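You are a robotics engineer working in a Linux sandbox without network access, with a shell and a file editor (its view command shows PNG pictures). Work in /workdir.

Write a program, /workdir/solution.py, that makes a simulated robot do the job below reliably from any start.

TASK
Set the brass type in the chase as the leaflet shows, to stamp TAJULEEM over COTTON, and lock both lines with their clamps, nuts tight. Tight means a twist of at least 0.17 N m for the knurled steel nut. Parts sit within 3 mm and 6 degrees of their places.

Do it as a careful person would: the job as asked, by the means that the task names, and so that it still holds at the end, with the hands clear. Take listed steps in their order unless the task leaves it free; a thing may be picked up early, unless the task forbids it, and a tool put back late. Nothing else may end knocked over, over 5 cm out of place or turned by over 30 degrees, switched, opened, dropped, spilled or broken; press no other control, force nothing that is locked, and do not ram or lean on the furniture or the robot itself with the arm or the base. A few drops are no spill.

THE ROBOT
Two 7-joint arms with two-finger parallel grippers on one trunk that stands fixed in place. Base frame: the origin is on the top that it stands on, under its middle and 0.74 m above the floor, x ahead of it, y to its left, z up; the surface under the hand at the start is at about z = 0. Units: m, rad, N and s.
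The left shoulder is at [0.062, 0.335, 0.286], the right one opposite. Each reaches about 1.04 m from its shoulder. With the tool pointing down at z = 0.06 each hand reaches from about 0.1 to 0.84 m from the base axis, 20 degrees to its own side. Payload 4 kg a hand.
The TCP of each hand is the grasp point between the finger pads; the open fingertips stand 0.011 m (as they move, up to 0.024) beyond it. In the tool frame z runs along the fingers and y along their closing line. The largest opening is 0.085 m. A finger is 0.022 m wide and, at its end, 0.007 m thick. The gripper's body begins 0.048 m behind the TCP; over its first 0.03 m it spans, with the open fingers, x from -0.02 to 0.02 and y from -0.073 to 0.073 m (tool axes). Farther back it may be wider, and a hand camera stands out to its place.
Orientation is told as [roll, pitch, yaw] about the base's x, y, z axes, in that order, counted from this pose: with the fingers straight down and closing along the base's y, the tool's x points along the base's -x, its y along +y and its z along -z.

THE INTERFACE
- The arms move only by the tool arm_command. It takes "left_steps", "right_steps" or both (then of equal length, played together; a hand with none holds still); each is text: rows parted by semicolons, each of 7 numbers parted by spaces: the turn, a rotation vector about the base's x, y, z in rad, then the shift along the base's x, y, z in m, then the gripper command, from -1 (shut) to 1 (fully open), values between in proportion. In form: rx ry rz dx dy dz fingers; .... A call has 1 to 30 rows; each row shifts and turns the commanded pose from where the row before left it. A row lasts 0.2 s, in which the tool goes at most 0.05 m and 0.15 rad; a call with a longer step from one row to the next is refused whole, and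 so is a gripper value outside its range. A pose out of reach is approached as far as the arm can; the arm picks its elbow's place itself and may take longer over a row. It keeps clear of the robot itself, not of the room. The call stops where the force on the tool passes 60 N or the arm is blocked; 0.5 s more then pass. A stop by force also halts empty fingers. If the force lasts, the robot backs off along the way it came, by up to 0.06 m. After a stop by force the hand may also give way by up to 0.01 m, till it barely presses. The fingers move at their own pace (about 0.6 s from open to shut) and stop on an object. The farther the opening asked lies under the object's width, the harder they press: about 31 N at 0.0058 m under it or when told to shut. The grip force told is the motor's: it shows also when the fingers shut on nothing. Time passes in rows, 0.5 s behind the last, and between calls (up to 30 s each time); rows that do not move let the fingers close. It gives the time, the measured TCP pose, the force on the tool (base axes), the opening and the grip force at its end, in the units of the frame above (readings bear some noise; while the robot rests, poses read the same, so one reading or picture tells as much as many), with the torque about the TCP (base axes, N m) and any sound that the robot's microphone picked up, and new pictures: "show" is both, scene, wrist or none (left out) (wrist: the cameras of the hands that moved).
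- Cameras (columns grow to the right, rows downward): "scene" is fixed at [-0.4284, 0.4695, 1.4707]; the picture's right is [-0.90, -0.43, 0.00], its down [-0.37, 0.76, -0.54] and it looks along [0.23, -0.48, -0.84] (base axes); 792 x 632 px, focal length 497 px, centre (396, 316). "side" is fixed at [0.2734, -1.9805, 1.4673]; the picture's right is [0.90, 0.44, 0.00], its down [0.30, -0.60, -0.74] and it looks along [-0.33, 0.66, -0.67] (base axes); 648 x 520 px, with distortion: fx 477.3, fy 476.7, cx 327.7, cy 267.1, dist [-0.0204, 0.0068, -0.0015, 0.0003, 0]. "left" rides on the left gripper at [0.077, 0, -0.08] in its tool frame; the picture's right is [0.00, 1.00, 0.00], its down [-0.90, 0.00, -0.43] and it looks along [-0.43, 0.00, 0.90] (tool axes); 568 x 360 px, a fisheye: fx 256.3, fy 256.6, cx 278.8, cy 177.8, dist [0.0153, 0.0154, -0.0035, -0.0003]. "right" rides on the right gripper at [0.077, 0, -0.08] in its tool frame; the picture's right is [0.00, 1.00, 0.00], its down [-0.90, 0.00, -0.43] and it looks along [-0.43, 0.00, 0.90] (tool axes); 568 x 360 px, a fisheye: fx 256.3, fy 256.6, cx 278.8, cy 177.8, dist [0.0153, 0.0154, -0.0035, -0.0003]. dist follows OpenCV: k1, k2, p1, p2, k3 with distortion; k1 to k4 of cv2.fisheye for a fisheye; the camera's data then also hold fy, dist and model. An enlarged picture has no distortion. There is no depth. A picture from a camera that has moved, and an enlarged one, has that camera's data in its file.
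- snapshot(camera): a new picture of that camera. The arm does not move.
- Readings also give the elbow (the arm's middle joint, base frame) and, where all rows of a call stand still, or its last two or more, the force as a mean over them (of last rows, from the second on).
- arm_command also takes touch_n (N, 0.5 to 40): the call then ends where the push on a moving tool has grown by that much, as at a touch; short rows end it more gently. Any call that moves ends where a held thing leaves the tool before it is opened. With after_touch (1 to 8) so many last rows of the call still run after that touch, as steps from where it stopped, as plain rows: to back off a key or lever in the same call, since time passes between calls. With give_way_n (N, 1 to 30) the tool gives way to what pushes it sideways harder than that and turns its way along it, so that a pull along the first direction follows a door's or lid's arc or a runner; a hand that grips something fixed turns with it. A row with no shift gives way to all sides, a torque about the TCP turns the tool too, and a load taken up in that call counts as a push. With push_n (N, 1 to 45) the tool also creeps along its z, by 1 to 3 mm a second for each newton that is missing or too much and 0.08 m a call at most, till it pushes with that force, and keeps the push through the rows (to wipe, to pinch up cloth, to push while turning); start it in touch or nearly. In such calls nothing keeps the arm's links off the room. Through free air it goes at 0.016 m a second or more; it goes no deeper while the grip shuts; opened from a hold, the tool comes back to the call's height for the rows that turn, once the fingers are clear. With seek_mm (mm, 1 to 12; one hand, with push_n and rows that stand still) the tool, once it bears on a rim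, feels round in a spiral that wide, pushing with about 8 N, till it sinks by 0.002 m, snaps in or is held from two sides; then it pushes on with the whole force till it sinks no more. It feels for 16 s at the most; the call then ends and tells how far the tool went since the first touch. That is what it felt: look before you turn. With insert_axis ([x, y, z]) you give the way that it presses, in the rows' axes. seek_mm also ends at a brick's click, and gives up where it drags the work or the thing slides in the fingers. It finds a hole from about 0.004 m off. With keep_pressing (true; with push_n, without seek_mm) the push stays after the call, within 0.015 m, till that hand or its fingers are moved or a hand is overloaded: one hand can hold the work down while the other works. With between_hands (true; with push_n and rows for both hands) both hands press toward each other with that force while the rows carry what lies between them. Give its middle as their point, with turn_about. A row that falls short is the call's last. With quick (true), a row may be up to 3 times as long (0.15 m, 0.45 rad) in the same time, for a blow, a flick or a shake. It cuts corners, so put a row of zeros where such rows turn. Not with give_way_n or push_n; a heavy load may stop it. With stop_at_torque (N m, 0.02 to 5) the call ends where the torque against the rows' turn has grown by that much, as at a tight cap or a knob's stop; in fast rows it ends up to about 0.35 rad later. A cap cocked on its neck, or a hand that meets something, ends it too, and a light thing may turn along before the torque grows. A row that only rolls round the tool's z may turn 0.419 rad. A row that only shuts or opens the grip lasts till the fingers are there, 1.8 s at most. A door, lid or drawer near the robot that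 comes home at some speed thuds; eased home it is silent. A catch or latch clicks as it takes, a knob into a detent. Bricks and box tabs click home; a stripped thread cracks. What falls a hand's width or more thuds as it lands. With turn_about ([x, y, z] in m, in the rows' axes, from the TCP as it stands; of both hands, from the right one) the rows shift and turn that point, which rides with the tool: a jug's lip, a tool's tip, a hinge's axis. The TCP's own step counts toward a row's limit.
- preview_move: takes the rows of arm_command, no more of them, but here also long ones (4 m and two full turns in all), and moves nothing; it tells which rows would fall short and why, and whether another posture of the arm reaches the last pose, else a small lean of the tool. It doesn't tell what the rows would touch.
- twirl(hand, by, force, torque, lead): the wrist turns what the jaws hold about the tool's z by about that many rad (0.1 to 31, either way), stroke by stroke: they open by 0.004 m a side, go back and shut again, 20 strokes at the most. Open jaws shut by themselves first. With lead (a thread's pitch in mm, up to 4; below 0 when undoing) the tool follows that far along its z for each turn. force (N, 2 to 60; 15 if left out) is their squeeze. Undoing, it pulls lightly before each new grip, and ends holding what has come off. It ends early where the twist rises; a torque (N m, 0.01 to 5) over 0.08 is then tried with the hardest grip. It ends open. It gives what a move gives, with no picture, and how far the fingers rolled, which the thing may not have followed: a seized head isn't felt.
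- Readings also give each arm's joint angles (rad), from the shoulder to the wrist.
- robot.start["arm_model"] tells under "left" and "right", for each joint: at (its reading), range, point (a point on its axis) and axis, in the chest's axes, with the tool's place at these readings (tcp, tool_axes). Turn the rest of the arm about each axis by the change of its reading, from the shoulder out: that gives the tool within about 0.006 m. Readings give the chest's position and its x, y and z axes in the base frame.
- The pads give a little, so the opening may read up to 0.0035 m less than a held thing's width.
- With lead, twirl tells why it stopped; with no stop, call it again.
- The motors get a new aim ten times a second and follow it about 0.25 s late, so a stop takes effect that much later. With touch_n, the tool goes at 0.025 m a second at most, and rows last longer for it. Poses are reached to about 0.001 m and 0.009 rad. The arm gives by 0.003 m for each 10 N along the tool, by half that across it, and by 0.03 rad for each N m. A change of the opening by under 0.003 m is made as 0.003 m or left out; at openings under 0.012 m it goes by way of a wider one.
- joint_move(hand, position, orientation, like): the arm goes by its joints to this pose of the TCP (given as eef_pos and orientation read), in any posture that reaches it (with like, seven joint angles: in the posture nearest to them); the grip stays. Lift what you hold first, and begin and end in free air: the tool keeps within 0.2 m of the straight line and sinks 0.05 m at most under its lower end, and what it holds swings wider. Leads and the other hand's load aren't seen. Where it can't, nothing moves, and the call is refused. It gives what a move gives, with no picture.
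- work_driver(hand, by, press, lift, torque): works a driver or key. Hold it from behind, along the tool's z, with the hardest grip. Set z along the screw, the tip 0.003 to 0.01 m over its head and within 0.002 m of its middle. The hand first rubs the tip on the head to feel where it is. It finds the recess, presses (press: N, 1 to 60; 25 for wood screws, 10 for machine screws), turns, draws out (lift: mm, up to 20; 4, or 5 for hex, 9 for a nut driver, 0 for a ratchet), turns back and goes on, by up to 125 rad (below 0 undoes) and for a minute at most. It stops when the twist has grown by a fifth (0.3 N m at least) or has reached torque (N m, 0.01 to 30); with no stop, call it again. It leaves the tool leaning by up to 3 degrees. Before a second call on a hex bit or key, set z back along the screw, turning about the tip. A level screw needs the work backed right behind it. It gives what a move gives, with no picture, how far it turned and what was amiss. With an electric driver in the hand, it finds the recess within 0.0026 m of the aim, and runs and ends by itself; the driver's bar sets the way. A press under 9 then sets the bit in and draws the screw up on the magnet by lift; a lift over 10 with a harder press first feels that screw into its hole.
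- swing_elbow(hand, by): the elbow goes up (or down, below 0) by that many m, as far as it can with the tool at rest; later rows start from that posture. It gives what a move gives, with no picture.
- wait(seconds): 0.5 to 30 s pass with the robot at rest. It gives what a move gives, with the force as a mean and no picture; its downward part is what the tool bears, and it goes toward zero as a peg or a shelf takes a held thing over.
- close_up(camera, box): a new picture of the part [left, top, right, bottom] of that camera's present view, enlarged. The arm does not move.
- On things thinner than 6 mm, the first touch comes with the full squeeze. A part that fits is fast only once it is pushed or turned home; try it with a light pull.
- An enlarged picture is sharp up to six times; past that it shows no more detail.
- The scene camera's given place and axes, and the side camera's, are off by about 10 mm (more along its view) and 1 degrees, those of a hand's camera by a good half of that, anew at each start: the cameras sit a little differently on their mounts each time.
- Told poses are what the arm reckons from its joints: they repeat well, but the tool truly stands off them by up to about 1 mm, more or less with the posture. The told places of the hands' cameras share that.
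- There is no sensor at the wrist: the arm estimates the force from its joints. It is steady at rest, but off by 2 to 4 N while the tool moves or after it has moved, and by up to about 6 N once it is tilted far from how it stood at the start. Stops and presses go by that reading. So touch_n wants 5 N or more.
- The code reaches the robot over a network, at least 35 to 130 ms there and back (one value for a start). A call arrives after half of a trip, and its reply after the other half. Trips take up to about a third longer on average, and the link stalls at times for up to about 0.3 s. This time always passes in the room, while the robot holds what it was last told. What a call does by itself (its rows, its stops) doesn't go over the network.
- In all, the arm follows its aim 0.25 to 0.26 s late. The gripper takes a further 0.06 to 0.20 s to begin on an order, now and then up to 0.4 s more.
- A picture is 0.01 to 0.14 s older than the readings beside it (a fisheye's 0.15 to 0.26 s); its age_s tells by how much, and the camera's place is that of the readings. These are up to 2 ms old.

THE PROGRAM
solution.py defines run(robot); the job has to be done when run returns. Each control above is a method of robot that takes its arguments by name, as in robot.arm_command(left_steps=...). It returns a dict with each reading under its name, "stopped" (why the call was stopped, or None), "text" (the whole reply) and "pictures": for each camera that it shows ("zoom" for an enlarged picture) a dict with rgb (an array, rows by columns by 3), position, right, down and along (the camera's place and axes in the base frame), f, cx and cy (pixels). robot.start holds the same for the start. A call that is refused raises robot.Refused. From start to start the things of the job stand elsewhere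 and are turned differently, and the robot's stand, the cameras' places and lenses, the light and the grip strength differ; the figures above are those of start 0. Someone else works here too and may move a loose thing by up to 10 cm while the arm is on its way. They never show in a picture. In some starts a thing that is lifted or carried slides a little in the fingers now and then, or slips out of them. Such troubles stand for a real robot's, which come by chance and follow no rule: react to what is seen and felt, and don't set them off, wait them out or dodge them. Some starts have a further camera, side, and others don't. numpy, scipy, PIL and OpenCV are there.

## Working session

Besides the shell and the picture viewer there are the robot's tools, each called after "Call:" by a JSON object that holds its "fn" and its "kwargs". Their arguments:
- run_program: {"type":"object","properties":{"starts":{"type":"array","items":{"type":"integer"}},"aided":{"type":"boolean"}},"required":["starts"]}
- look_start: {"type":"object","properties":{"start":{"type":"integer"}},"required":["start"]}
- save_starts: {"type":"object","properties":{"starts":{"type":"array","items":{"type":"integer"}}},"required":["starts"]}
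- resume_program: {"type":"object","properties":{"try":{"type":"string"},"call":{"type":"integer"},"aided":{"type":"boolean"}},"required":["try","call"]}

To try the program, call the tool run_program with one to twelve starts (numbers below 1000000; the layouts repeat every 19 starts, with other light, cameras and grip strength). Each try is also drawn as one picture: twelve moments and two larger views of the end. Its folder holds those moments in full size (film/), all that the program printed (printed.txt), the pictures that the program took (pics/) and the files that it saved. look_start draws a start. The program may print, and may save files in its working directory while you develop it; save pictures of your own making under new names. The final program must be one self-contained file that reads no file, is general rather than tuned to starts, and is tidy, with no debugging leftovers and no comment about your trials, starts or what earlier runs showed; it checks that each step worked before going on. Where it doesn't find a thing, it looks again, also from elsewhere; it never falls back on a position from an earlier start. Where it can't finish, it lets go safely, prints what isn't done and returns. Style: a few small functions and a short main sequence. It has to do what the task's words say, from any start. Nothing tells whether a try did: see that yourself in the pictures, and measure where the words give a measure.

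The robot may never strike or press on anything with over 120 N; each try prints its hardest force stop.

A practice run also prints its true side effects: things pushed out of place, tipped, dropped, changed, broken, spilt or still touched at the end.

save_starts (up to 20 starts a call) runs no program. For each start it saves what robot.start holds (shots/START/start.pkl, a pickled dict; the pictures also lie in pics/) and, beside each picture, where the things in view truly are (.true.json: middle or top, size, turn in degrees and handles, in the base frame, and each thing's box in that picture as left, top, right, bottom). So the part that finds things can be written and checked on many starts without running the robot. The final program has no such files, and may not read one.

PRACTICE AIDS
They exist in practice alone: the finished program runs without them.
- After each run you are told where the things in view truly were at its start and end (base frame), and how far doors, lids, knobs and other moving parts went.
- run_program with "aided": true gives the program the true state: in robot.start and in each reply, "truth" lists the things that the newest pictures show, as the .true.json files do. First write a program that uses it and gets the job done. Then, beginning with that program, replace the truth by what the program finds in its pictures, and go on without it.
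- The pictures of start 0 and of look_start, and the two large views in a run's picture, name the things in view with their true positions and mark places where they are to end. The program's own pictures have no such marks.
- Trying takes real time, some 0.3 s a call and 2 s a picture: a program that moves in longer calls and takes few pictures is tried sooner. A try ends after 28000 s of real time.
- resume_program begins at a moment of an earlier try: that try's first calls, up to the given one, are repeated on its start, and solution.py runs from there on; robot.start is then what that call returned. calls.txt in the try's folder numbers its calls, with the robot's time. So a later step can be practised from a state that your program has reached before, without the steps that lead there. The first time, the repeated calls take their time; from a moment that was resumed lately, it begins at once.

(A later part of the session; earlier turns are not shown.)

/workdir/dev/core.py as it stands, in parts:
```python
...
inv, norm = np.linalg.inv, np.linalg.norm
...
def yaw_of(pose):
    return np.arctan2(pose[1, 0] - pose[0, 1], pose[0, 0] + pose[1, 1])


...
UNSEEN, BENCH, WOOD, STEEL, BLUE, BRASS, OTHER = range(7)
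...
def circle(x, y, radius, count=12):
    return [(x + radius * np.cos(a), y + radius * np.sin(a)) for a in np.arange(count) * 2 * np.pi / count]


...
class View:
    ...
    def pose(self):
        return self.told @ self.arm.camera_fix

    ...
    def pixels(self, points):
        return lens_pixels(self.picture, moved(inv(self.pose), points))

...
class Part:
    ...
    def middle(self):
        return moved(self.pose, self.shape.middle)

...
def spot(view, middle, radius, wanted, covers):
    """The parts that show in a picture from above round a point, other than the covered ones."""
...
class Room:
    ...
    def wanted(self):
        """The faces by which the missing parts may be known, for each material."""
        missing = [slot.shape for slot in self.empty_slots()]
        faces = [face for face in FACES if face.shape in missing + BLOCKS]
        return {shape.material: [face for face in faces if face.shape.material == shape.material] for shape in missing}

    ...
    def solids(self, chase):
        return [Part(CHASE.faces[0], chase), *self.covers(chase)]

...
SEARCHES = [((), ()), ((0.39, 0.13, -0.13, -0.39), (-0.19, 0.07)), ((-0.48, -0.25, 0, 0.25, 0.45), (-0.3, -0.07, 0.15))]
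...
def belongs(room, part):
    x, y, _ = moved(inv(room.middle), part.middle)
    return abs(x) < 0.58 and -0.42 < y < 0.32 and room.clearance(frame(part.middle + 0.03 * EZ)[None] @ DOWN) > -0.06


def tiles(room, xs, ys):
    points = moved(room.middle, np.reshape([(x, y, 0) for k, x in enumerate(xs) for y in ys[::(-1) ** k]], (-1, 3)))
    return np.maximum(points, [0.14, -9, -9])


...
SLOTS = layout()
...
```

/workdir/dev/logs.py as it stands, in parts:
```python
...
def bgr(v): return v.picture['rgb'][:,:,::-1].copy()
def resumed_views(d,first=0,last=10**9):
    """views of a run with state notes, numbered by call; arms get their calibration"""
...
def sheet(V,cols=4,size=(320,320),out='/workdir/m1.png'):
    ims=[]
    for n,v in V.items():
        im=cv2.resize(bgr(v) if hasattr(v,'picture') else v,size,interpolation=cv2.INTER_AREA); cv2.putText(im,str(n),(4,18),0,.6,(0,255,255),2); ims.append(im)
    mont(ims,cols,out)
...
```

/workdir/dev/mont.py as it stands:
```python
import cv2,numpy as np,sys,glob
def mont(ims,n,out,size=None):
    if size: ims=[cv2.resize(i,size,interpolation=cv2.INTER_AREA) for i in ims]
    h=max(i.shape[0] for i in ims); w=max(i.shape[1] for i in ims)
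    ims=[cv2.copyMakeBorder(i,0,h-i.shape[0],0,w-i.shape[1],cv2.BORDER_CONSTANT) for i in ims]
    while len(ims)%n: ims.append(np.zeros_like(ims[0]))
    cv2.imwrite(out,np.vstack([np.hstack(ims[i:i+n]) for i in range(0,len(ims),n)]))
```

```bash
cd /workdir; cat src/a_base.py; cat src/d_view.py; cat dev/logger.py dev/try1.py dev/logs.py dev/t46.py dev/t47.py dev/short.sh; ls runs | tail -20
```

```text
"""Sets two lines of brass type in a chase and locks them with clamps and nuts."""
import collections
import contextlib
import functools
import itertools

import cv2
import numpy as np
from scipy.spatial.transform import Rotation, Slerp

MM = 0.001
EX, EY, EZ = np.eye(3)
inv, norm = np.linalg.inv, np.linalg.norm


class Trouble(Exception):
    """A step did not work out; the message says how."""


class Stuck(Exception):
    """The job can't go on; the message says why."""


# ---------------------------------------------------------------- geometry

def frame(place=(0, 0, 0), turn=(0, 0, 0)):
    pose = np.eye(4)
    pose[:3, :3] = Rotation.from_rotvec(turn).as_matrix()
    pose[:3, 3] = place
    return pose


def moved(pose, points):
    return np.asarray(points) @ pose[:3, :3].T + pose[:3, 3]


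def all_moved(poses, points):
    return np.einsum('nij,kj->nki', poses[:, :3, :3], points) + poses[:, None, :3, 3]


def turn_of(pose):
    return Rotation.from_matrix(pose[:3, :3]).as_rotvec()


def yaw_of(pose):
    return np.arctan2(pose[1, 0] - pose[0, 1], pose[0, 0] + pose[1, 1])


def wrapped(angle):
    return (angle + np.pi) % (2 * np.pi) - np.pi


def near(pose, other, distance, angle):
    between = inv(pose) @ other
    return norm(between[:3, 3]) < distance and norm(turn_of(between)) < angle


def grid(*axes):
    return np.stack(np.meshgrid(*axes, indexing='ij'), -1).reshape(-1, len(axes))


def crosses(start, ends, boxes):
    """Tells for each end whether the line to it passes through one of the boxes."""
    t = (boxes[:, :, None] - start) / (ends - start + 1e-12)
    enter, leave = t.min(1).max(-1), t.max(1).min(-1)
    return ((enter < leave) & (enter < 1) & (leave > 0)).any(0)


def within(points, boxes, margin=0.0):
    points = points[..., None, :]
    return ((points > boxes[:, 0] - margin) & (points < boxes[:, 1] + margin)).all(-1).any(-1)


DOWN = frame(turn=np.pi * EY)


# ---------------------------------------------------------------- pictures

# Log ratios of red and of blue to green, counted from those of the bench.
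TINTS = [(BENCH, 0, 0), (STEEL, 0.14, 0.12), (STEEL, 0.13, 0.22), (STEEL, 0.2, 0.05),
         (BLUE, -0.08, 0.43), (BLUE, -0.02, 0.3), (WOOD, 0.32, -0.08), (WOOD, 0.37, -0.19), (WOOD, 0.43, -0.33),
         (BRASS, 0.23, -0.24), (BRASS, 0.2, -0.5), (BRASS, 0.3, -0.55), (BRASS, 0.3, -0.85), (BRASS, 0.6, -1.1),
         (OTHER, 0.8, 0.05), (OTHER, 0.47, -0.56)]


def camera_pose(picture):
    pose = frame(picture['position'])
    pose[:3, :3] = Rotation.from_matrix(np.c_[picture['right'], picture['down'], picture['along']]).as_matrix()
    return pose


def lens_pixels(picture, local):
    """Where points, given in the camera's frame, show in the picture."""
    if picture.get('model') == 'fisheye':
        side = np.hypot(local[..., :1], local[..., 1:2]) + 1e-9
        angle = np.arctan2(side, local[..., 2:])
        scale = angle * (1 + sum(k * angle ** (2 * i + 2) for i, k in enumerate(picture['dist']))) / side
    else:
        scale = 1 / np.maximum(local[..., 2:], 1e-4)
    return local[..., :2] * scale * [picture['f'], picture.get('fy', picture['f'])] + [picture['cx'], picture['cy']]


def sampled(image, pixels, mode=cv2.INTER_LINEAR):
    flat = np.clip(pixels.reshape(-1, 2), -9, 9999).astype(np.float32)
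    padded = np.resize(flat, (len(flat) // 1024 + 1, 1024, 2))
    values = cv2.remap(image, padded, None, mode).reshape(-1, *image.shape[2:])
    return values[:len(flat)].reshape(pixels.shape[:-1] + image.shape[2:])


class View:
    def __init__(self, arm, picture):
        self.arm, self.picture, self.told = arm, picture, camera_pose(picture)
        self.tool, self.fingers = arm.pose, finger_boxes(arm.opening)
        rgb = cv2.GaussianBlur(picture['rgb'].astype(np.float32), (0, 0), 0.8)
        self.image = np.log(rgb + 10)
        red, green, blue = cv2.split(self.image)
        greenish = (green - red > 0.08) & (green - blue > -0.03) & (green > 3.7)
        if greenish.mean() > 0.03:
            arm.bench_colour = np.median(self.image[greenish], axis=0)
        red, green, blue = cv2.split(self.image - arm.bench_colour)
        self.light, self.red, self.blue = green, red - green, blue - green
        nearest = np.argmin([(self.red - r) ** 2 + (self.blue - b) ** 2 for _, r, b in TINTS], axis=0)
        self.material = np.uint8([material for material, _, _ in TINTS])[nearest]
        self.material[(rgb[..., 1] > 235) & (rgb[..., 2] < rgb[..., 1] - 12) & (self.blue < 0.09)] = BRASS    # glare

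    @property
    def pose(self):
        return self.told @ self.arm.camera_fix

    def on_level(self, point, height):
        """Where the line of sight through a point reaches a height."""
        eye = self.pose[:3, 3]
        return eye + (point - eye) * (height - eye[2]) / (point[2] - eye[2])

    def pixels(self, points):
        return lens_pixels(self.picture, moved(inv(self.pose), points))

    def at(self, image, points):
        return sampled(image, self.pixels(points))

    def material_at(self, points):
        return sampled(self.material, self.pixels(points), cv2.INTER_NEAREST)

    def lowness(self):
        """2 where the bench shows, 1 where a tray does, 0 for all else."""
        width = int(2.5 * MM * self.picture['f'] / self.pose[2, 3]) | 1
        lowness = np.uint8(2 * (self.material == BENCH) + (self.material == WOOD))
        return cv2.morphologyEx(lowness, cv2.MORPH_CLOSE, np.ones((width, width)))


def plan_points(pose, half_x, half_y, step):
    """Points of a pose's xy plane, as rows and columns."""
    xs, ys = (np.arange(-round(half / step), round(half / step) + 1) * step for half in (half_x, half_y))
    return moved(pose, grid(ys, xs, [0.0])[:, [1, 0, 2]]).reshape(len(ys), len(xs), 3)


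import pickle as _pickle, time as _time
class Logged:
    """dev only: records every call and reply"""
    def __init__(self, robot):
        self._r = robot; self.start = robot.start; self.Refused = robot.Refused
        self._f = open('log.pkl', 'wb'); self.n = 0; self.truth = robot.start.get('truth')
        self._put('start', {}, robot.start)
    def _put(self, name, kw, reply):
        if isinstance(reply, dict):
            reply = dict(reply)
            reply['pictures'] = {c: {**p, 'rgb': cv2.imencode('.png', p['rgb'])[1]} for c, p in reply.get('pictures', {}).items()}
        _pickle.dump((name, kw, reply), self._f); self._f.flush()
    def note(self, *what): _pickle.dump(('note', {}, what), self._f); self._f.flush()
    def __getattr__(self, name):
        def call(**kw):
            self.n += 1
            try: reply = getattr(self._r, name)(**kw)
            except self.Refused as e:
                self._put(name, kw, str(e)); raise
            self._put(name, kw, reply); self.last = reply
            if reply.get('truth'): self.truth = reply['truth']
            return reply
        return call


def save_state(room, k):
    start = dict(room.robot.start); start.pop('truth', None)
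    start['pictures'] = {c: {**p, 'rgb': p['rgb'].shape} for c, p in start['pictures'].items()}
    room.robot.note('state', room.robot.n, k, dict(
        start=start, room=(room.middle, room.leaflet, room.chase), locked=[(s.name, s.pose) for s in room.filled],
        sightings=[(FACES.index(p.face), p.pose, p.score) for p in room.sightings if p.face in FACES],
        arms=[{a: getattr(arm, a) for a in ('camera_fix', 'bench_colour', 'grip', 'parked', 'aim', 'usable')} for arm in room.arms]))


def resumed(robot):
    import base64, zlib
    n, k, state = _pickle.loads(zlib.decompress(base64.b64decode(STATE)))
    now, start = robot.start, state['start']
    start['pictures'] = {c: {**p, 'rgb': np.zeros(p['rgb'], np.uint8)} for c, p in start['pictures'].items()}
    class Shim:
        def __getattr__(self, name): return start if name == 'start' else getattr(robot, name)
    room = _Room(Logged(Shim())); room.robot.n = n
    room.middle, room.leaflet, room.chase = state['room']
    room.filled = [slot for slot in SLOTS if any(np.allclose(slot.pose, p) for _, p in state['locked'])]
    room.sightings = [Part(FACES[f], p, s) for f, p, s in state['sightings']]
    for arm, values in zip(room.arms, state['arms']):
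        arm.read(now); arm.__dict__.update(values)
    return room, k
STATE = None


_run, _Room, _get_ready, _advance = run, Room, get_ready, advance
def Room(robot):
    return resumed(robot)[0] if STATE else _Room(Logged(robot))
def get_ready(room):
    if not STATE: _get_ready(room)
LAST = 20
def advance(room, slot, tries, afresh):
    k = SLOTS.index(slot)
    if k >= LAST: raise Stuck('practice ends here')
    if tries == 0: print('==', k, slot.name, 'call', room.robot.n, 'cpu', round(_time.process_time())); save_state(room, k)
    room.now = k, tries
    _advance(room, slot, tries, afresh)
    if len(room.filled) == 20: print('== 20 call', room.robot.n); save_state(room, 20)
def run(robot):
    _run(robot)
    print(' ' * 3000)
import pickle,cv2,types,numpy as np,sys,glob,os
sys.path.insert(0,'/workdir/dev')
from mont import mont
import core
from core import *
def load(d):
    out=[]
    with open(d+'/log.pkl','rb') as f:
        while True:
            try: out.append(pickle.load(f))
            except EOFError: break
    return out
def dec(p): return {**p,'rgb':cv2.imdecode(p['rgb'],-1)} if p['rgb'].ndim<3 else p
def replay(d):
    """returns arms, list of (tag, view), notes"""
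    L=load(d); s=L[0][2]; s['pictures']={c:dec(p) for c,p in s['pictures'].items()}
    rb=types.SimpleNamespace(start=s); arms={h:Arm(rb,h,None) for h in('left','right')}
    views=[['start',View(arms[h],s['pictures'][h])] for h in arms]; notes=[]
    for n,(name,kw,r) in enumerate(L[1:]):
        if name=='note':
            notes.append(r)
            if isinstance(r[0],str) and views[-1][0] is None: views[-1][0]=r[0]; views[-1][1].note=r
        elif isinstance(r,dict):
            if 'left_eef_pos' in r:
                for a in arms.values(): a.read(r)
            if name in('close_up','snapshot') and kw['camera'] in arms:
                v=View(arms[kw['camera']],dec(list(r['pictures'].values())[0])); v.truth=r.get('truth'); views.append([None,v])
    return arms,views,notes
def bgr(v): return v.picture['rgb'][:,:,::-1].copy()
def resumed_views(d,first=0,last=10**9):
    """views of a run with state notes, numbered by call; arms get their calibration"""
    L=load(d); st=[r for n,k,r in L if n=='note' and r[0]=='state'][0]; s=st[3]['start']
    s['pictures']={c:{**p,'rgb':np.zeros(p['rgb'],np.uint8)} for c,p in s['pictures'].items()}
    room=Room(types.SimpleNamespace(start=s)); room.middle,room.leaflet,room.chase=st[3]['room']
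    arms={a.name:a for a in room.arms}
    for a,v in zip(room.arms,st[3]['arms']): a.__dict__.update(v)
    n=st[1]-[i for i,x in enumerate(x for x in L[1:] if x[0]!='note' or x[2] is st) if x[2] is st][0]; V={}
    for name,kw,r in L[1:]:
        if name=='note': continue
        n+=1
        if not isinstance(r,dict): continue
        if 'left_eef_pos' in r:
            for a in arms.values(): a.read(r)
        if name in('close_up','snapshot') and first<=n<=last: V[n]=View(arms[kw['camera']],dec(list(r['pictures'].values())[0])); V[n].truth=r.get('truth')
    return room,V
def sheet(V,cols=4,size=(320,320),out='/workdir/m1.png'):
    ims=[]
    for n,v in V.items():
        im=cv2.resize(bgr(v) if hasattr(v,'picture') else v,size,interpolation=cv2.INTER_AREA); cv2.putText(im,str(n),(4,18),0,.6,(0,255,255),2); ims.append(im)
    mont(ims,cols,out)
def overlay(v,shape,pose,im=None,col=(0,0,255)):
    im=bgr(v) if im is None else im
    for p in v.pixels(moved(pose,shape.points[showing(v,pose,shape)])): cv2.circle(im,tuple(np.int32(np.round(p))),2,col,-1)
    return im
import sys,pickle,re; import numpy as np
for run in sys.argv[1:]:
    try: f=open('runs/'+run+'/log.pkl','rb')
    except Exception: continue
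    pickle.load(f); n=0
    while n<3000:
        try: name,kw,r=pickle.load(f)
        except Exception: break
        if name=='note': continue
        n+=1
        if isinstance(r,dict) and re.search('leant|blocked|struck|hit ',r.get('text','')):
            print(run,n,name,[l[:200] for l in r['text'].split('\n') if not re.match(r'(t:|left_|right_|chest|head pan|(left|right) joints allow)',l)])
            for h in('left','right'): print('   ',h,r[h+'_eef_pos'],r[h+'_orientation'],r[h+'_elbow'],r[h+'_joint angles'])
import sys; sys.path.insert(0,'/workdir/dev')
from logs import *
def swing(sh,el,wr):
    a=(wr-sh)/norm(wr-sh); up=EZ-a*(a@EZ); up/=norm(up); side=np.cross(up,a); e=el-sh
    return np.arctan2(e@side,e@up), norm(e-a*(a@e))
rowsout=[]
for run in sys.argv[1:]:
    try: f=open('runs/'+run+'/log.pkl','rb')
    except Exception: continue
    s=pickle.load(f)[2]; s['pictures']={c:dec(p) for c,p in s['pictures'].items()}
    arm=Arm(types.SimpleNamespace(start=s),'left',None); n=0; mid=None; rec=[]; prev=None
    while n<2000:
        try: name,kw,r=pickle.load(f)
        except Exception: break
        if name=='note':
            if r[0]=='state': mid=r[3]['room'][0]
            continue
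        n+=1
        if isinstance(r,dict) and 'left_elbow' in r:
            arm.read(r); el=np.array(r['left_elbow']); sw=swing(arm.shoulder,el,arm.wrist(arm.pose)+arm.shoulder)
            if name=='arm_command' and 'left_steps' in kw:
                rows=np.array([x.split() for x in kw['left_steps'].split(';')],float)
                rec.append((n,*el,sw[0],rows[:,2].sum(),*arm.pose[:3,3],arm.joints[2],arm.joints[6]))
                if prev: rowsout.append((sw[0]-prev[0],rows[:,2].sum(),len(rows),prev[0],sw[1],el[1]-prev[1],norm(rows[:,3:6].sum(0))))
            prev=sw[0],el[1]
    if mid is None or not rec: continue
    rec=np.array(rec); p=moved(inv(mid),rec[:,1:4]); gap=np.minimum(p[:,0]+0.61,0.44-p[:,1])
    k=gap.argmin(); print(run,'end' if abs(yaw_of(mid))<1 else 'acr','shoulder',arm.shoulder.round(3),'mid',mid[:2,3].round(3),'min gap %.3f'%gap.min(),'n<.08:',(gap<.08).sum(),'at',int(rec[k,0]),'swing %.2f yaw %.1f'%tuple(rec[k,4:6]),rec[k,6:9].round(2))
R=np.array(rowsout); big=(np.abs(R[:,1])>0.8)
print(len(R),big.sum(),np.percentile(R[big,0]/R[big,1],[0,2,10,50,90,98,100]).round(2),np.percentile(R[big,5]/R[big,1],[0,2,10,50,90,98,100]).round(3))
print('swing',np.percentile(R[:,3],[0,2,10,50,90,98,100]).round(2))
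#!/bin/bash
cd /workdir; R=$(cd runs; ls -d $1_*)
python3 dev/story.py $R | grep -v -E '^[0-9]+[A-Za-z]+@[0-9]+: [A-Za-z]+ [LR][0-9.]+ $' | cut -c1-700; python3 dev/ends.py $R
043_start33
043_start52
044_start13
045_start13
045_start14
045_start16
045_start17
045_start18
045_start34
046_start0
047_start0
048_start14
049_start14
050_start14
051_start115
051_start117
051_start122
051_start128
051_start129
051_start131
```

```bash
cd /workdir; grep -n -E '^==|examined|located|close|Trying|shift|take' runs/051_start117/printed.txt | sed -n 1,90p | cut -c1-160; cat src/e_parts.py
```

```text
7:== 0 T call 27 cpu 3
8:examined T [ 0.256 -0.143  0.015] 0.93 -> ('T', np.float64(0.9))
9:take right 1.33 seen 0.88 [ 0.4 -0.4  0.4]
15:== 1 A call 83 cpu 28
16:examined A [ 0.315 -0.287  0.015] 0.94 -> ('A', np.float64(0.92))
17:take right 1.11 seen 0.9 [ 0.2 -0.5 -0.6]
23:== 2 J call 112 cpu 30
24:examined J [0.447 0.069 0.015] 0.94 -> ('J', np.float64(0.85))
25:take right 1.04 seen 0.88 [ 0.9 -0.5  0.4]
31:== 3 U call 141 cpu 32
32:examined U [ 0.44  -0.148  0.015] 0.94 -> ('U', np.float64(0.9))
33:take right 0.76 seen 0.88 [ 0.   0.5 -0. ]
39:== 4 L call 169 cpu 34
40:examined L [0.233 0.05  0.015] 0.94 -> ('L', np.float64(0.91))
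41:take right 0.92 seen 0.92 [ 0.2 -0.7  0.1]
47:== 5 E call 198 cpu 36
48:examined block [ 0.412 -0.325  0.01 ] 0.77 -> ('E', np.float64(0.78))
49:shift False [0.439 0.038 0.003]
50:take right 2.85 seen 0.87 [ 0.2 -0.5  0.2]
52:examined E [0.442 0.036 0.013] 1.0 -> ('E', np.float64(0.9))
53:take right 1.11 seen 0.9 [0.5 1.2 0.2]
59:== 6 E call 256 cpu 41
60:examined block [0.254 0.146 0.01 ] 0.76 -> ('T', np.float64(0.84))
61:examined block [0.475 0.016 0.014] 0.75 -> ('M', np.float64(0.88))
62:examined block [ 0.246 -0.54   0.014] 0.69 -> None
63:examined M [ 0.476 -0.001  0.015] 0.95 -> ('M', np.float64(0.9))
64:examined O [ 0.094 -0.433  0.015] 0.95 -> ('O', np.float64(0.81))
65:examined N [ 0.422 -0.542  0.015] 0.95 -> ('N', np.float64(0.88))
66:examined T [ 0.307 -0.498  0.015] 0.93 -> ('T', np.float64(0.86))
67:examined O [0.438 0.164 0.015] 0.93 -> ('O', np.float64(0.86))
68:examined C [ 0.238 -0.092  0.015] 0.91 -> ('C', np.float64(0.86))
69:examined block [0.474 0.016 0.014] 0.76 -> ('M', np.float64(0.91))
70:examined block [ 0.246 -0.54   0.014] 0.68 -> None
72:examined O [ 0.093 -0.434  0.015] 0.94 -> ('O', np.float64(0.84))
73:examined T [ 0.306 -0.496  0.015] 0.94 -> ('T', np.float64(0.9))
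74:examined O [0.435 0.163 0.015] 0.93 -> ('O', np.float64(0.86))
75:examined N [ 0.422 -0.543  0.015] 0.93 -> ('N', np.float64(0.91))
76:examined C [ 0.239 -0.092  0.015] 0.91 -> ('C', np.float64(0.85))
77:examined block [ 0.246 -0.541  0.014] 0.76 -> None
78:examined block [ 0.104 -0.445  0.014] 0.73 -> ('O', np.float64(0.87))
79:examined block [ 0.558 -0.26   0.014] 0.72 -> None
80:examined block [ 0.211 -0.595  0.014] 0.7 -> None
81:examined block [ 0.236 -0.526  0.014] 0.69 -> None
82:examined block [ 0.31  -0.637  0.014] 0.67 -> None
83:examined block [ 0.552 -0.092  0.014] 0.67 -> None
84:examined block [ 0.211 -0.54   0.014] 0.67 -> None
85:located E (np.float64(0.34), array([-21.9, -48.8,  40. ]), array([-0.1 , -0.68, -0.73]))
86:located E (np.float64(0.47), array([ 419.2, -137.6,    9.7]), array([-0.63, -0.78, -0.02]))
87:  close 0.37 [ 419.8 -137.5    8.4] [0.59 0.01 0.81]
88:shift False [ 0.26  -0.041  0.003]
89:take right 1.92 seen 0.33 [ 0.2 -0.3 -0.5]
91:examined E [ 0.262 -0.044  0.013] 1.0 -> None
92:examined M [ 0.476 -0.001  0.015] 0.95 -> ('M', np.float64(0.89))
93:examined T [ 0.231 -0.48   0.015] 0.95 -> ('T', np.float64(0.92))
94:examined O [ 0.093 -0.433  0.015] 0.94 -> ('O', np.float64(0.82))
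95:examined N [ 0.422 -0.541  0.015] 0.94 -> ('N', np.float64(0.91))
96:examined C [ 0.24  -0.091  0.015] 0.94 -> ('C', np.float64(0.86))
97:examined O [0.437 0.164 0.015] 0.93 -> ('O', np.float64(0.83))
98:examined block [ 0.243 -0.468  0.014] 0.81 -> ('T', np.float64(0.9))
99:examined block [0.475 0.016 0.014] 0.75 -> ('M', np.float64(0.91))
100:examined block [ 0.272 -0.063  0.01 ] 0.73 -> None
101:examined block [ 0.246 -0.592  0.014] 0.69 -> None
103:examined T [ 0.23  -0.482  0.015] 0.95 -> ('T', np.float64(0.91))
104:examined O [ 0.092 -0.434  0.015] 0.94 -> ('O', np.float64(0.84))
105:examined N [ 0.422 -0.543  0.015] 0.93 -> ('N', np.float64(0.92))
106:examined O [0.435 0.163 0.015] 0.93 -> ('O', np.float64(0.83))
107:examined C [ 0.238 -0.091  0.015] 0.92 -> ('C', np.float64(0.84))
108:examined block [ 0.255 -0.032  0.014] 0.69 -> None
109:examined block [ 0.287 -0.06   0.014] 0.67 -> None
110:examined block [ 0.31  -0.638  0.014] 0.66 -> None
111:located E (np.float64(0.33), array([-60.7,  45.9,  23.5]), array([-0.58, -0.69, -0.44]))
112:located E (np.float64(0.46), array([-72.8, -91.2,   6.9]), array([-0.35, -0.94, -0.02]))
113:  close 0.41 [-73.3 -91.    7. ] [ 0.36 -0.04  0.93]
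114:shift False [0.239 0.078 0.003]
115:take right 1.55 seen 0.1 [ 0.6 -0.3  0. ]
116:Trying again: the E is no longer where it was
118:located E (np.float64(0.34), array([ 21.6, -48.6,  39.8]), array([-0.1 , -0.8 , -0.59]))
125:examined E [ 0.161 -0.316  0.015] 0.91 -> ('E', np.float64(0.87))
126:shift False [ 0.262 -0.124  0.001]
127:take left 2.45 seen 0.87 [ 0.7 -0.5  0.3]
129:examined E [ 0.262 -0.124  0.012] 1.0 -> ('E', np.float64(0.87))
130:take left 0.89 seen 0.89 [ 0.2 -0.1  0.3]
136:== 7 M call 822 cpu 246
137:examined M [ 0.476 -0.     0.015] 0.95 -> ('M', np.float64(0.87))
138:take left 0.98 seen 0.89 [-0.1  0.4  0.3]
144:== 8 spacer call 851 cpu 248
145:examined spacer [0.25  0.002 0.014] 0.96 -> ('spacer', np.float64(0.89))
146:take left 1.22 seen 0.89 [-0.1 -0.2 -0.3]
152:== 9 C call 880 cpu 251
153:examined C [ 0.24  -0.092  0.015] 0.93 -> ('C', np.float64(0.85))


# ---------------------------------------------------------------- finding the parts

BENCH_TOP = 1 * MM
SURE = 0.6    # least score of a fit that is believed
# How far a fit may shift and turn a part, along and about the part's own axes.
LOOSE = np.array([3 * MM, 3 * MM, 3 * MM, 0.2, 0.2, 0.2])
SLIGHT = np.array([2 * MM, 2 * MM, 2 * MM, 0.004, 0.004, 0.004])
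GRIPPED = np.array([2 * MM, 1 * MM, 3 * MM, 0.01, 0.2, 0.01])


class Part:
    """A shape at a pose, known by one of its faces."""

    def __init__(self, face, pose, score=0.0, views=()):
        self.face, self.shape, self.name = face, face.shape, face.shape.name
        self.pose, self.score, self.views, self.fallen = pose, score, list(views), False

    @property
    def middle(self):
        return moved(self.pose, self.shape.middle)

    def rank(self):
        """A letter that reads well comes before a plain patch, and one that reads badly after it."""
        return -self.score - (self.score - 0.76) * self.face.lettered

    def at(self, pose):
        return Part(self.face, pose)


def outside(parts, points, margin=0.0):
    return ~np.any([within(moved(inv(part.pose), points), part.shape.blocks, margin) for part in parts], axis=0)


def match(face, view, plane, reach, turns=1):
    """The best place and turn, on a plane, for a face's pattern in a picture."""
    pixel = face.PIXEL * MM
    room = face.half + round(reach / pixel)
    radius = int(norm(room)) + 1
    image = view.light if face.lettered else np.float32(view.material == face.shape.material)
    flat = cv2.GaussianBlur(view.at(image, plan_points(plane, radius * pixel, radius * pixel, pixel)), (0, 0), 0.8)
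    found = []
    for angle in np.arange(turns) * 2 * np.pi / turns:
        turn = frame(turn=angle * EZ)
        warp = np.c_[turn[:2, :2], radius - turn[:2, :2] @ room]
        patch = cv2.warpAffine(flat, warp, 2 * room + 1, flags=cv2.INTER_LINEAR | cv2.WARP_INVERSE_MAP)
        inner = np.s_[face.half[1]:-face.half[1], face.half[0]:-face.half[0]]
        mean, square = (cv2.blur(values, 2 * face.half + 1)[inner] for values in (patch, patch ** 2))
        scores = cv2.matchTemplate(patch, face.pattern, cv2.TM_CCORR) / np.sqrt(square - mean ** 2 + 0.01)
        _, score, _, corner = cv2.minMaxLoc(scores)
        found.append((score, angle, *(corner + face.half - room) * pixel))
    score, angle, x, y = max(found)
    return Part(face, plane @ frame(turn=angle * EZ) @ frame([x, y, 0]) @ inv(face.pose), score)


def guesses(view, point, faces, reach):
    """Which of some faces a patch, seen from above at a point, may be: the likeliest first."""
    found = [match(face, view, frame(view.on_level(point, face.height + 4 * MM)), reach, turns=60) for face in faces]
    return sorted(found, key=Part.rank)


def spot(view, middle, radius, wanted, covers):
    """The parts that show in a picture from above round a point, other than the covered ones."""
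    points = plan_points(frame([*middle[:2], 0.018]), radius, radius, MM / 2)
    shown, found = view.material.copy(), []
    for part in covers:
        corners = moved(part.pose, part.shape.corners + 2 * MM * np.sign(part.shape.corners - part.shape.middle))
        hull = cv2.fillConvexPoly(np.zeros_like(shown), cv2.convexHull(np.int32(view.pixels(corners))), 1)
        shown[(hull > 0) & ((shown == STEEL) | (shown == part.shape.material))] = UNSEEN
    materials = sampled(shown, view.pixels(points), cv2.INTER_NEAREST)
    for material, faces in wanted.items():
        mask = cv2.morphologyEx(np.uint8(materials == material), cv2.MORPH_OPEN, np.ones((3, 3)))
        mask = cv2.morphologyEx(mask, cv2.MORPH_CLOSE, np.ones((5, 5)))
        _, _, sizes, centres = cv2.connectedComponentsWithStats(mask)
        for size, (column, row) in zip(sizes[1:], np.int32(centres[1:])):
            if 150 < size[4] < 8000 and max(size[2:4]) < 150:
                found.append(guesses(view, points[row, column], faces, 12 * MM)[0])
    return distinct([part for part in found if part.rank() < -0.65])


def distinct(parts):
    """Keeps the best of the sightings of each thing."""
    kept = []
    for part in sorted(parts, key=Part.rank):
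        if all(norm((part.middle - other.middle)[:2]) > 16 * MM for other in kept):
            kept.append(part)
    return kept


def fitted(part, views, spread=LOOSE, covers=(), on_bench=True, shake=0.8 * MM):
    """The part moved so that its edges meet those in the views, and rated by how well they do."""
    shape, face = part.shape, part.face
    centre = part.pose @ frame(shape.middle)

    def placed(x, view):
        shift = np.r_[0, 0, 0, x[6:]].reshape(-1, 3)[views.index(view)]
        return frame(shift) @ centre @ frame(x[:3], x[3:6]) @ frame(-shape.middle)

    spread = np.r_[spread, np.full(3 * len(views) - 3, shake)]
    x = align(shape, views, placed, spread, (1.5, 1.5, 1, 1, 0.6, 0.6, 0.4, 0.3, 0.25), covers)
    poses = [placed(x, view) for view in views]
    edges = np.mean([edge_share(view, pose, shape, covers) for view, pose in zip(views, poses)])
    patterns = [match(face, view, pose @ face.pose, MM / 2).score for view, pose in zip(views, poses)
                if (face.lettered or on_bench) and faces_camera(pose @ face.pose, view)]
    score = (edges + max(patterns, default=edges - 0.2)) / 2 if face.lettered or on_bench else edges
    return Part(face, poses[0], score, views)


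def faces_camera(plane, view):
    sight = (view.pose - plane)[:3, 3]
    return plane[:3, 2] @ sight > 0.3 * norm(sight)


def settled(part):
    """A part that is nearly flat on the bench is taken to be quite so."""
    up = part.pose[2, :3]
    axis = np.round(up)
    if up @ axis < 0.992 or abs(norm(axis) - 1) > 0.1:
        return part
    pose = frame(turn=np.cross(part.pose[:3, :3] @ axis, EZ)) @ part.pose
    pose[:3, 3] += part.middle - moved(pose, part.shape.middle)
    gap = moved(pose, part.shape.corners)[:, 2].min() - BENCH_TOP
    if gap < 4 * MM:
        top = moved(pose, part.face.pose[:3, 3])
        part.pose = frame(part.views[0].on_level(top, top[2] - gap) - top) @ pose
    return part


def identify(views, point, faces):
    """The part that two close pictures show at a point; the first is taken from above."""
    found = guesses(views[0], point, faces, 12 * MM)
    tried = []
    for guess in found[:6]:
        if guess.score > 0.5 and guess.rank() < found[0].rank() + 0.15:
            top = guess.pose @ guess.face.pose
            heights = guess.face.height + np.arange(1, 26, 2) * MM
            planes = [frame(views[0].on_level(top[:3, 3], z), turn_of(top)) for z in heights]
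            best = np.argmax([match(guess.face, views[1], plane, MM).score for plane in planes])
            for k in {best} if guess.shape.material == BRASS else {best, 0, 4}:
                tried.append(settled(fitted(Part(guess.face, planes[k] @ inv(guess.face.pose)), views)))
    return max(tried, key=lambda part: part.score, default=None)


def sides(block):
    """The planes of a fallen sort's four upright sides."""
    for angle in np.arange(4) * np.pi / 2:
        side = frame(turn=angle * EZ)
        out = np.abs(side[:3, 0]) @ block.shape.size / 2 + 0.7 * MM
        yield block.pose @ side @ frame([out, 0, block.shape.high[2] - 8 * MM], np.pi / 2 * EY)


def read_sides(block, view, faces):
    """The sort that a block is, if a picture shows its letter on one side."""
    found = [match(face, view, plane, 7 * MM, turns=4)
             for plane in sides(block) if faces_camera(plane, view) for face in faces if face.lettered]
    found = [part for part in sorted(found, key=Part.rank)[:5] if part.score > 0.55]
    tried = [fitted(fitted(part, [view]), block.views + [view]) for part in found]
    return max([settled(part) for part in tried if part.score > SURE], key=lambda part: part.score, default=None)
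```

```bash
cd /workdir; cat > dev/t50.py <<'E'
import sys; sys.path.insert(0,'/workdir/dev')
from logs import *
room,V=resumed_views('runs/051_start117',27,700)
p=np.array([0.161,-0.315,0.02]); out={}
for n,v in V.items():
    if v.pose[2,3]>0.28:
        px=v.pixels(p); h,w=v.picture['rgb'].shape[:2]
        if 0<px[0]<w and 0<px[1]<h:
            im=bgr(v); cv2.circle(im,tuple(np.int32(px)),22,(0,0,255),2); out[n]=im
            print(n,v.arm.name,v.pose[:3,3].round(2),px.round(),(w,h))
print(room.arms[1].shoulder, room.middle[:2,3], yaw_of(room.middle))
for xs,ys in SEARCHES[1:]: print(tiles(room,xs,ys).round(2).tolist())
sheet(dict(list(out.items())[:12]),4,(400,400))
E
python3 dev/t50.py
```

```text
30 right [ 0.16 -0.51  0.38] [522. 417.] (568, 568)
38 right [ 0.16 -0.26  0.38] [337. 167.] (568, 568)
213 right [ 0.25 -0.12  0.38] [420.  60.] (568, 360)
284 right [ 0.16 -0.51  0.38] [522. 415.] (568, 568)
290 right [ 0.16 -0.26  0.38] [338. 168.] (568, 568)
376 left [ 0.14 -0.13  0.38] [528. 387.] (568, 568)
378 left [ 0.28 -0.13  0.38] [411. 539.] (568, 568)
388 right [ 0.28 -0.37  0.38] [207. 445.] (568, 568)
390 right [ 0.22 -0.37  0.38] [310. 231.] (568, 568)
523 right [ 0.16 -0.25  0.38] [338. 171.] (568, 568)
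623 left [ 0.14 -0.13  0.38] [530. 385.] (568, 568)
625 left [ 0.28 -0.13  0.38] [412. 536.] (568, 568)
635 right [ 0.28 -0.37  0.38] [206. 445.] (568, 568)
637 right [ 0.22 -0.37  0.38] [311. 234.] (568, 568)
[ 0.0558 -0.3334  0.2859] [ 0.352 -0.124] -1.570796326794897
[[0.16, -0.51, 0.0], [0.42, -0.51, 0.0], [0.42, -0.25, 0.0], [0.16, -0.25, 0.0], [0.16, 0.01, 0.0], [0.42, 0.01, 0.0], [0.42, 0.27, 0.0], [0.16, 0.27, 0.0]]
[[0.14, 0.36, 0.0], [0.28, 0.36, 0.0], [0.5, 0.36, 0.0], [0.5, 0.13, 0.0], [0.28, 0.13, 0.0], [0.14, 0.13, 0.0], [0.14, -0.12, 0.0], [0.28, -0.12, 0.0], [0.5, -0.12, 0.0], [0.5, -0.37, 0.0], [0.28, -0.37, 0.0], [0.14, -0.37, 0.0], [0.14, -0.57, 0.0], [0.28, -0.57, 0.0], [0.5, -0.57, 0.0]]
```

View /workdir/m1.png

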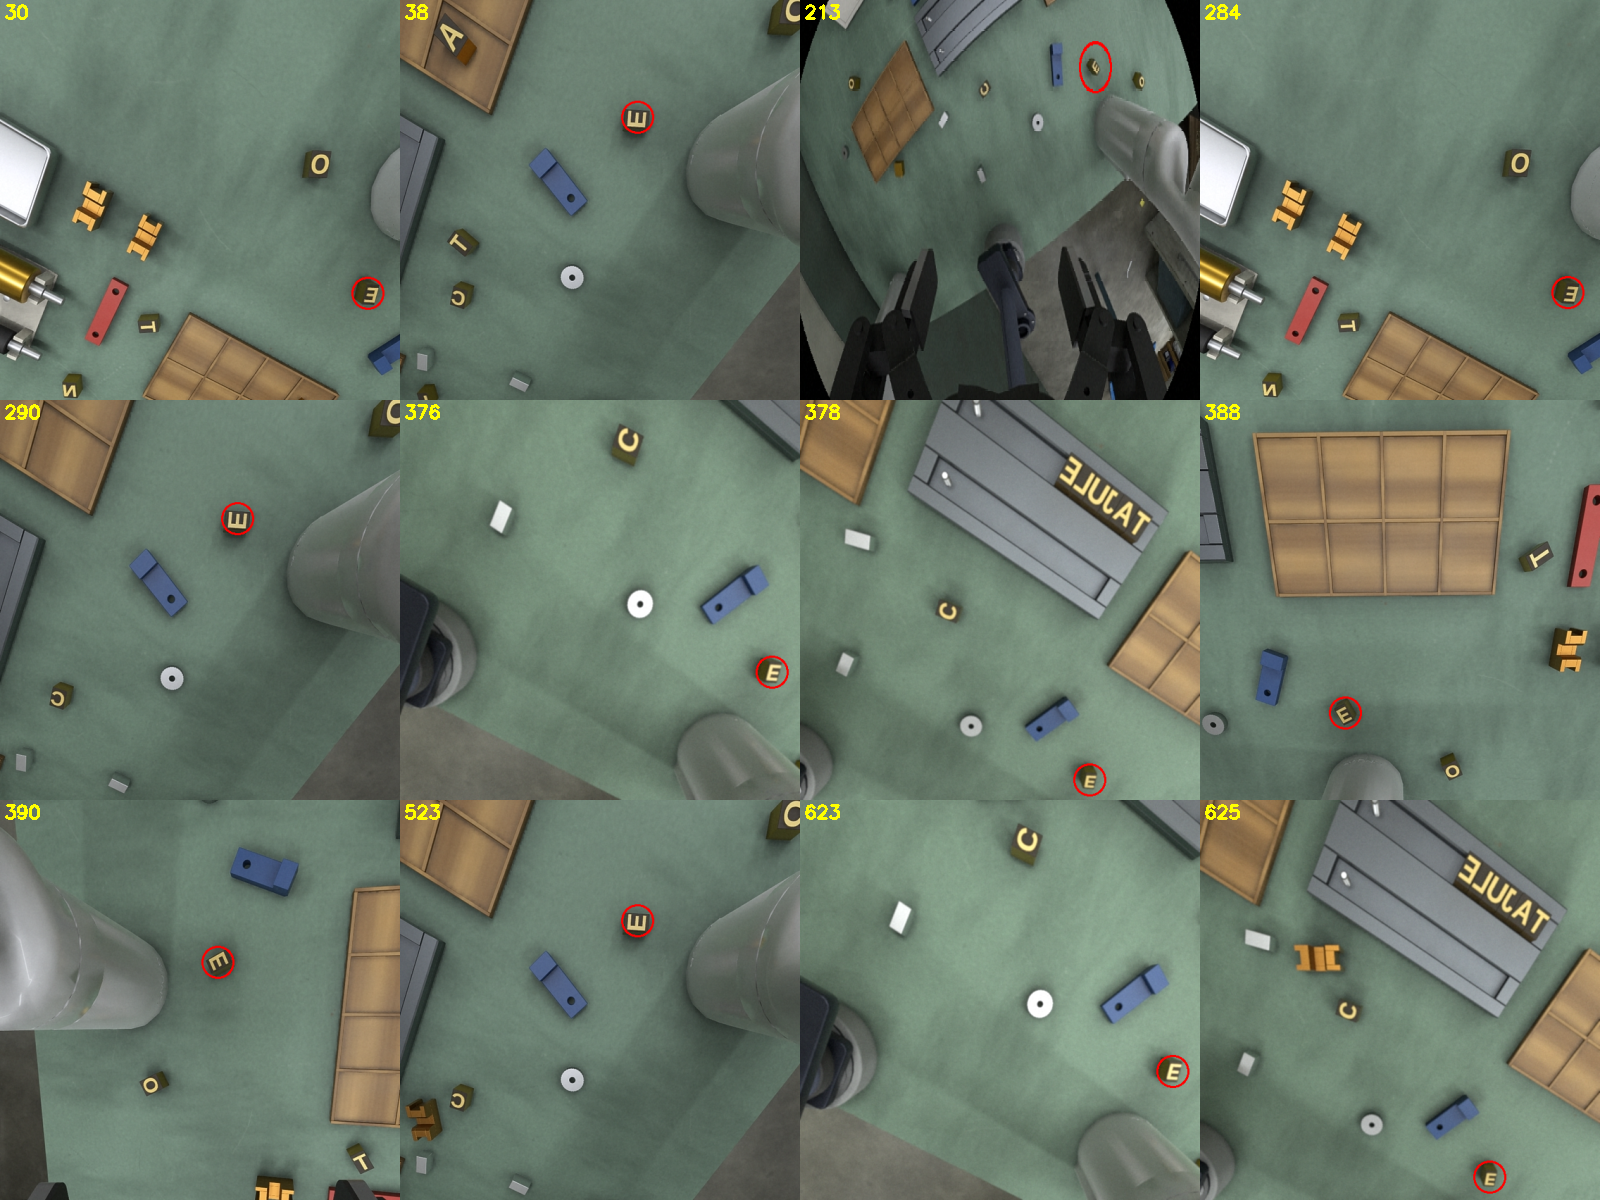

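```bash
cd /workdir; cat > dev/t51.py <<'E'
import sys; sys.path.insert(0,'/workdir/dev')
from logs import *
room,V=resumed_views('runs/051_start117',27,800)
p=np.array([0.161,-0.315,0.02]); out={}
room.filled=SLOTS[:6]
for n,v in V.items():
    if v.pose[2,3]>0.28:
        px=v.pixels(p); h,w=v.picture['rgb'].shape[:2]
        if 0<px[0]<w and 0<px[1]<h:
            f=spot(v,v.pose[:3,3]*[1,1,0],0.27,room.wanted(),room.solids(room.chase))
            f=[q for q in f if norm((q.middle-p)[:2])<0.03]
            x,y=np.int32(px); 
            crop=np.s_[max(y-40,0):y+40,max(x-40,0):x+40]
            print(n,[(q.name,round(q.score,2),q.middle.round(3),belongs(room,q)) for q in f],(v.material[crop]==BRASS).sum(),np.bincount(v.material[crop].ravel()),v.arm.bench_colour.round(2))
            pal=np.uint8([[0,0,0],[0,128,0],[200,200,200],[255,0,0],[0,80,160],[0,255,255],[0,0,255],[255,0,255]])
            out[n]=bgr(v)[crop]; out[n+1000]=pal[v.material[crop]]
print(UNSEEN,BENCH,STEEL,BLUE,WOOD,BRASS,OTHER)
sheet(dict(list(out.items())[:32]),8,(200,200))
E
python3 dev/t51.py
```

```text
30 [('E', 0.92, array([ 0.161, -0.315,  0.015]), array([False]))] 885 [   0 5424   76   15    0  885] [4.58 4.75 4.64]
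38 [('E', 0.94, array([ 0.161, -0.313,  0.015]), array([False]))] 624 [   0 5398  116  262    0  624] [4.58 4.75 4.64]
213 [('block', 0.75, array([ 0.168, -0.304,  0.014]), array([ True]))] 171 [   0 5817    4  408    0  171] [4.58 4.75 4.64]
284 [('E', 0.92, array([ 0.161, -0.315,  0.015]), array([False]))] 892 [   0 5417   71   20    0  892] [4.58 4.75 4.64]
290 [('E', 0.93, array([ 0.161, -0.313,  0.015]), array([False]))] 623 [   0 5394  128  255    0  623] [4.58 4.75 4.64]
376 [('E', 0.87, array([ 0.161, -0.313,  0.015]), array([False]))] 804 [   0 5454   67   75    0  804] [4.85 5.02 4.88]
378 [('E', 0.84, array([ 0.162, -0.313,  0.015]), array([False]))] 655 [   0 4850    2   13    0  655] [4.85 5.02 4.88]
388 [('E', 0.92, array([ 0.162, -0.314,  0.015]), array([False]))] 655 [   0 5665   56   24    0  655] [4.58 4.75 4.64]
390 [('E', 0.94, array([ 0.162, -0.315,  0.015]), array([ True]))] 679 [   0 5528   90  103    0  679] [4.58 4.75 4.64]
523 [('E', 0.93, array([ 0.162, -0.312,  0.015]), array([False]))] 629 [   0 5399  117  255    0  629] [4.58 4.75 4.64]
623 [('E', 0.87, array([ 0.161, -0.312,  0.015]), array([False]))] 802 [   0 5367   72   79    0  802] [4.85 5.02 4.88]
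625 [('E', 0.84, array([ 0.162, -0.313,  0.015]), array([False]))] 652 [   0 5176    0   12    0  652] [4.85 5.02 4.88]
635 [('E', 0.93, array([ 0.162, -0.314,  0.015]), array([False]))] 657 [   0 5663   59   21    0  657] [4.58 4.75 4.64]
637 [('E', 0.93, array([ 0.162, -0.315,  0.015]), array([False]))] 674 [   0 5536   91   99    0  674] [4.58 4.75 4.64]
717 [('block', 0.76, array([ 0.167, -0.305,  0.014]), array([ True]))] 176 [   0 5807    3  414    0  176] [4.58 4.75 4.64]
741 [('E', 0.92, array([ 0.161, -0.316,  0.015]), array([ True]))] 885 [   0 5419   71   25    0  885] [4.58 4.75 4.64]
747 [('E', 0.93, array([ 0.162, -0.313,  0.015]), array([False]))] 631 [   0 5404  113  252    0  631] [4.58 4.75 4.64]
773 [('E', 0.95, array([ 0.162, -0.314,  0.015]), array([False]))] 826 [   0 4929  120  525    0  826] [4.58 4.75 4.64]
777 [('E', 0.88, array([ 0.163, -0.313,  0.015]), array([False]))] 648 [   0 5693   37   22    0  648] [4.58 4.75 4.64]
778 [('block', 0.76, array([ 0.163, -0.309,  0.014]), array([False]))] 167 [   0 5723    1  385  124  167] [4.58 4.75 4.64]
0 1 3 4 2 5 6
```

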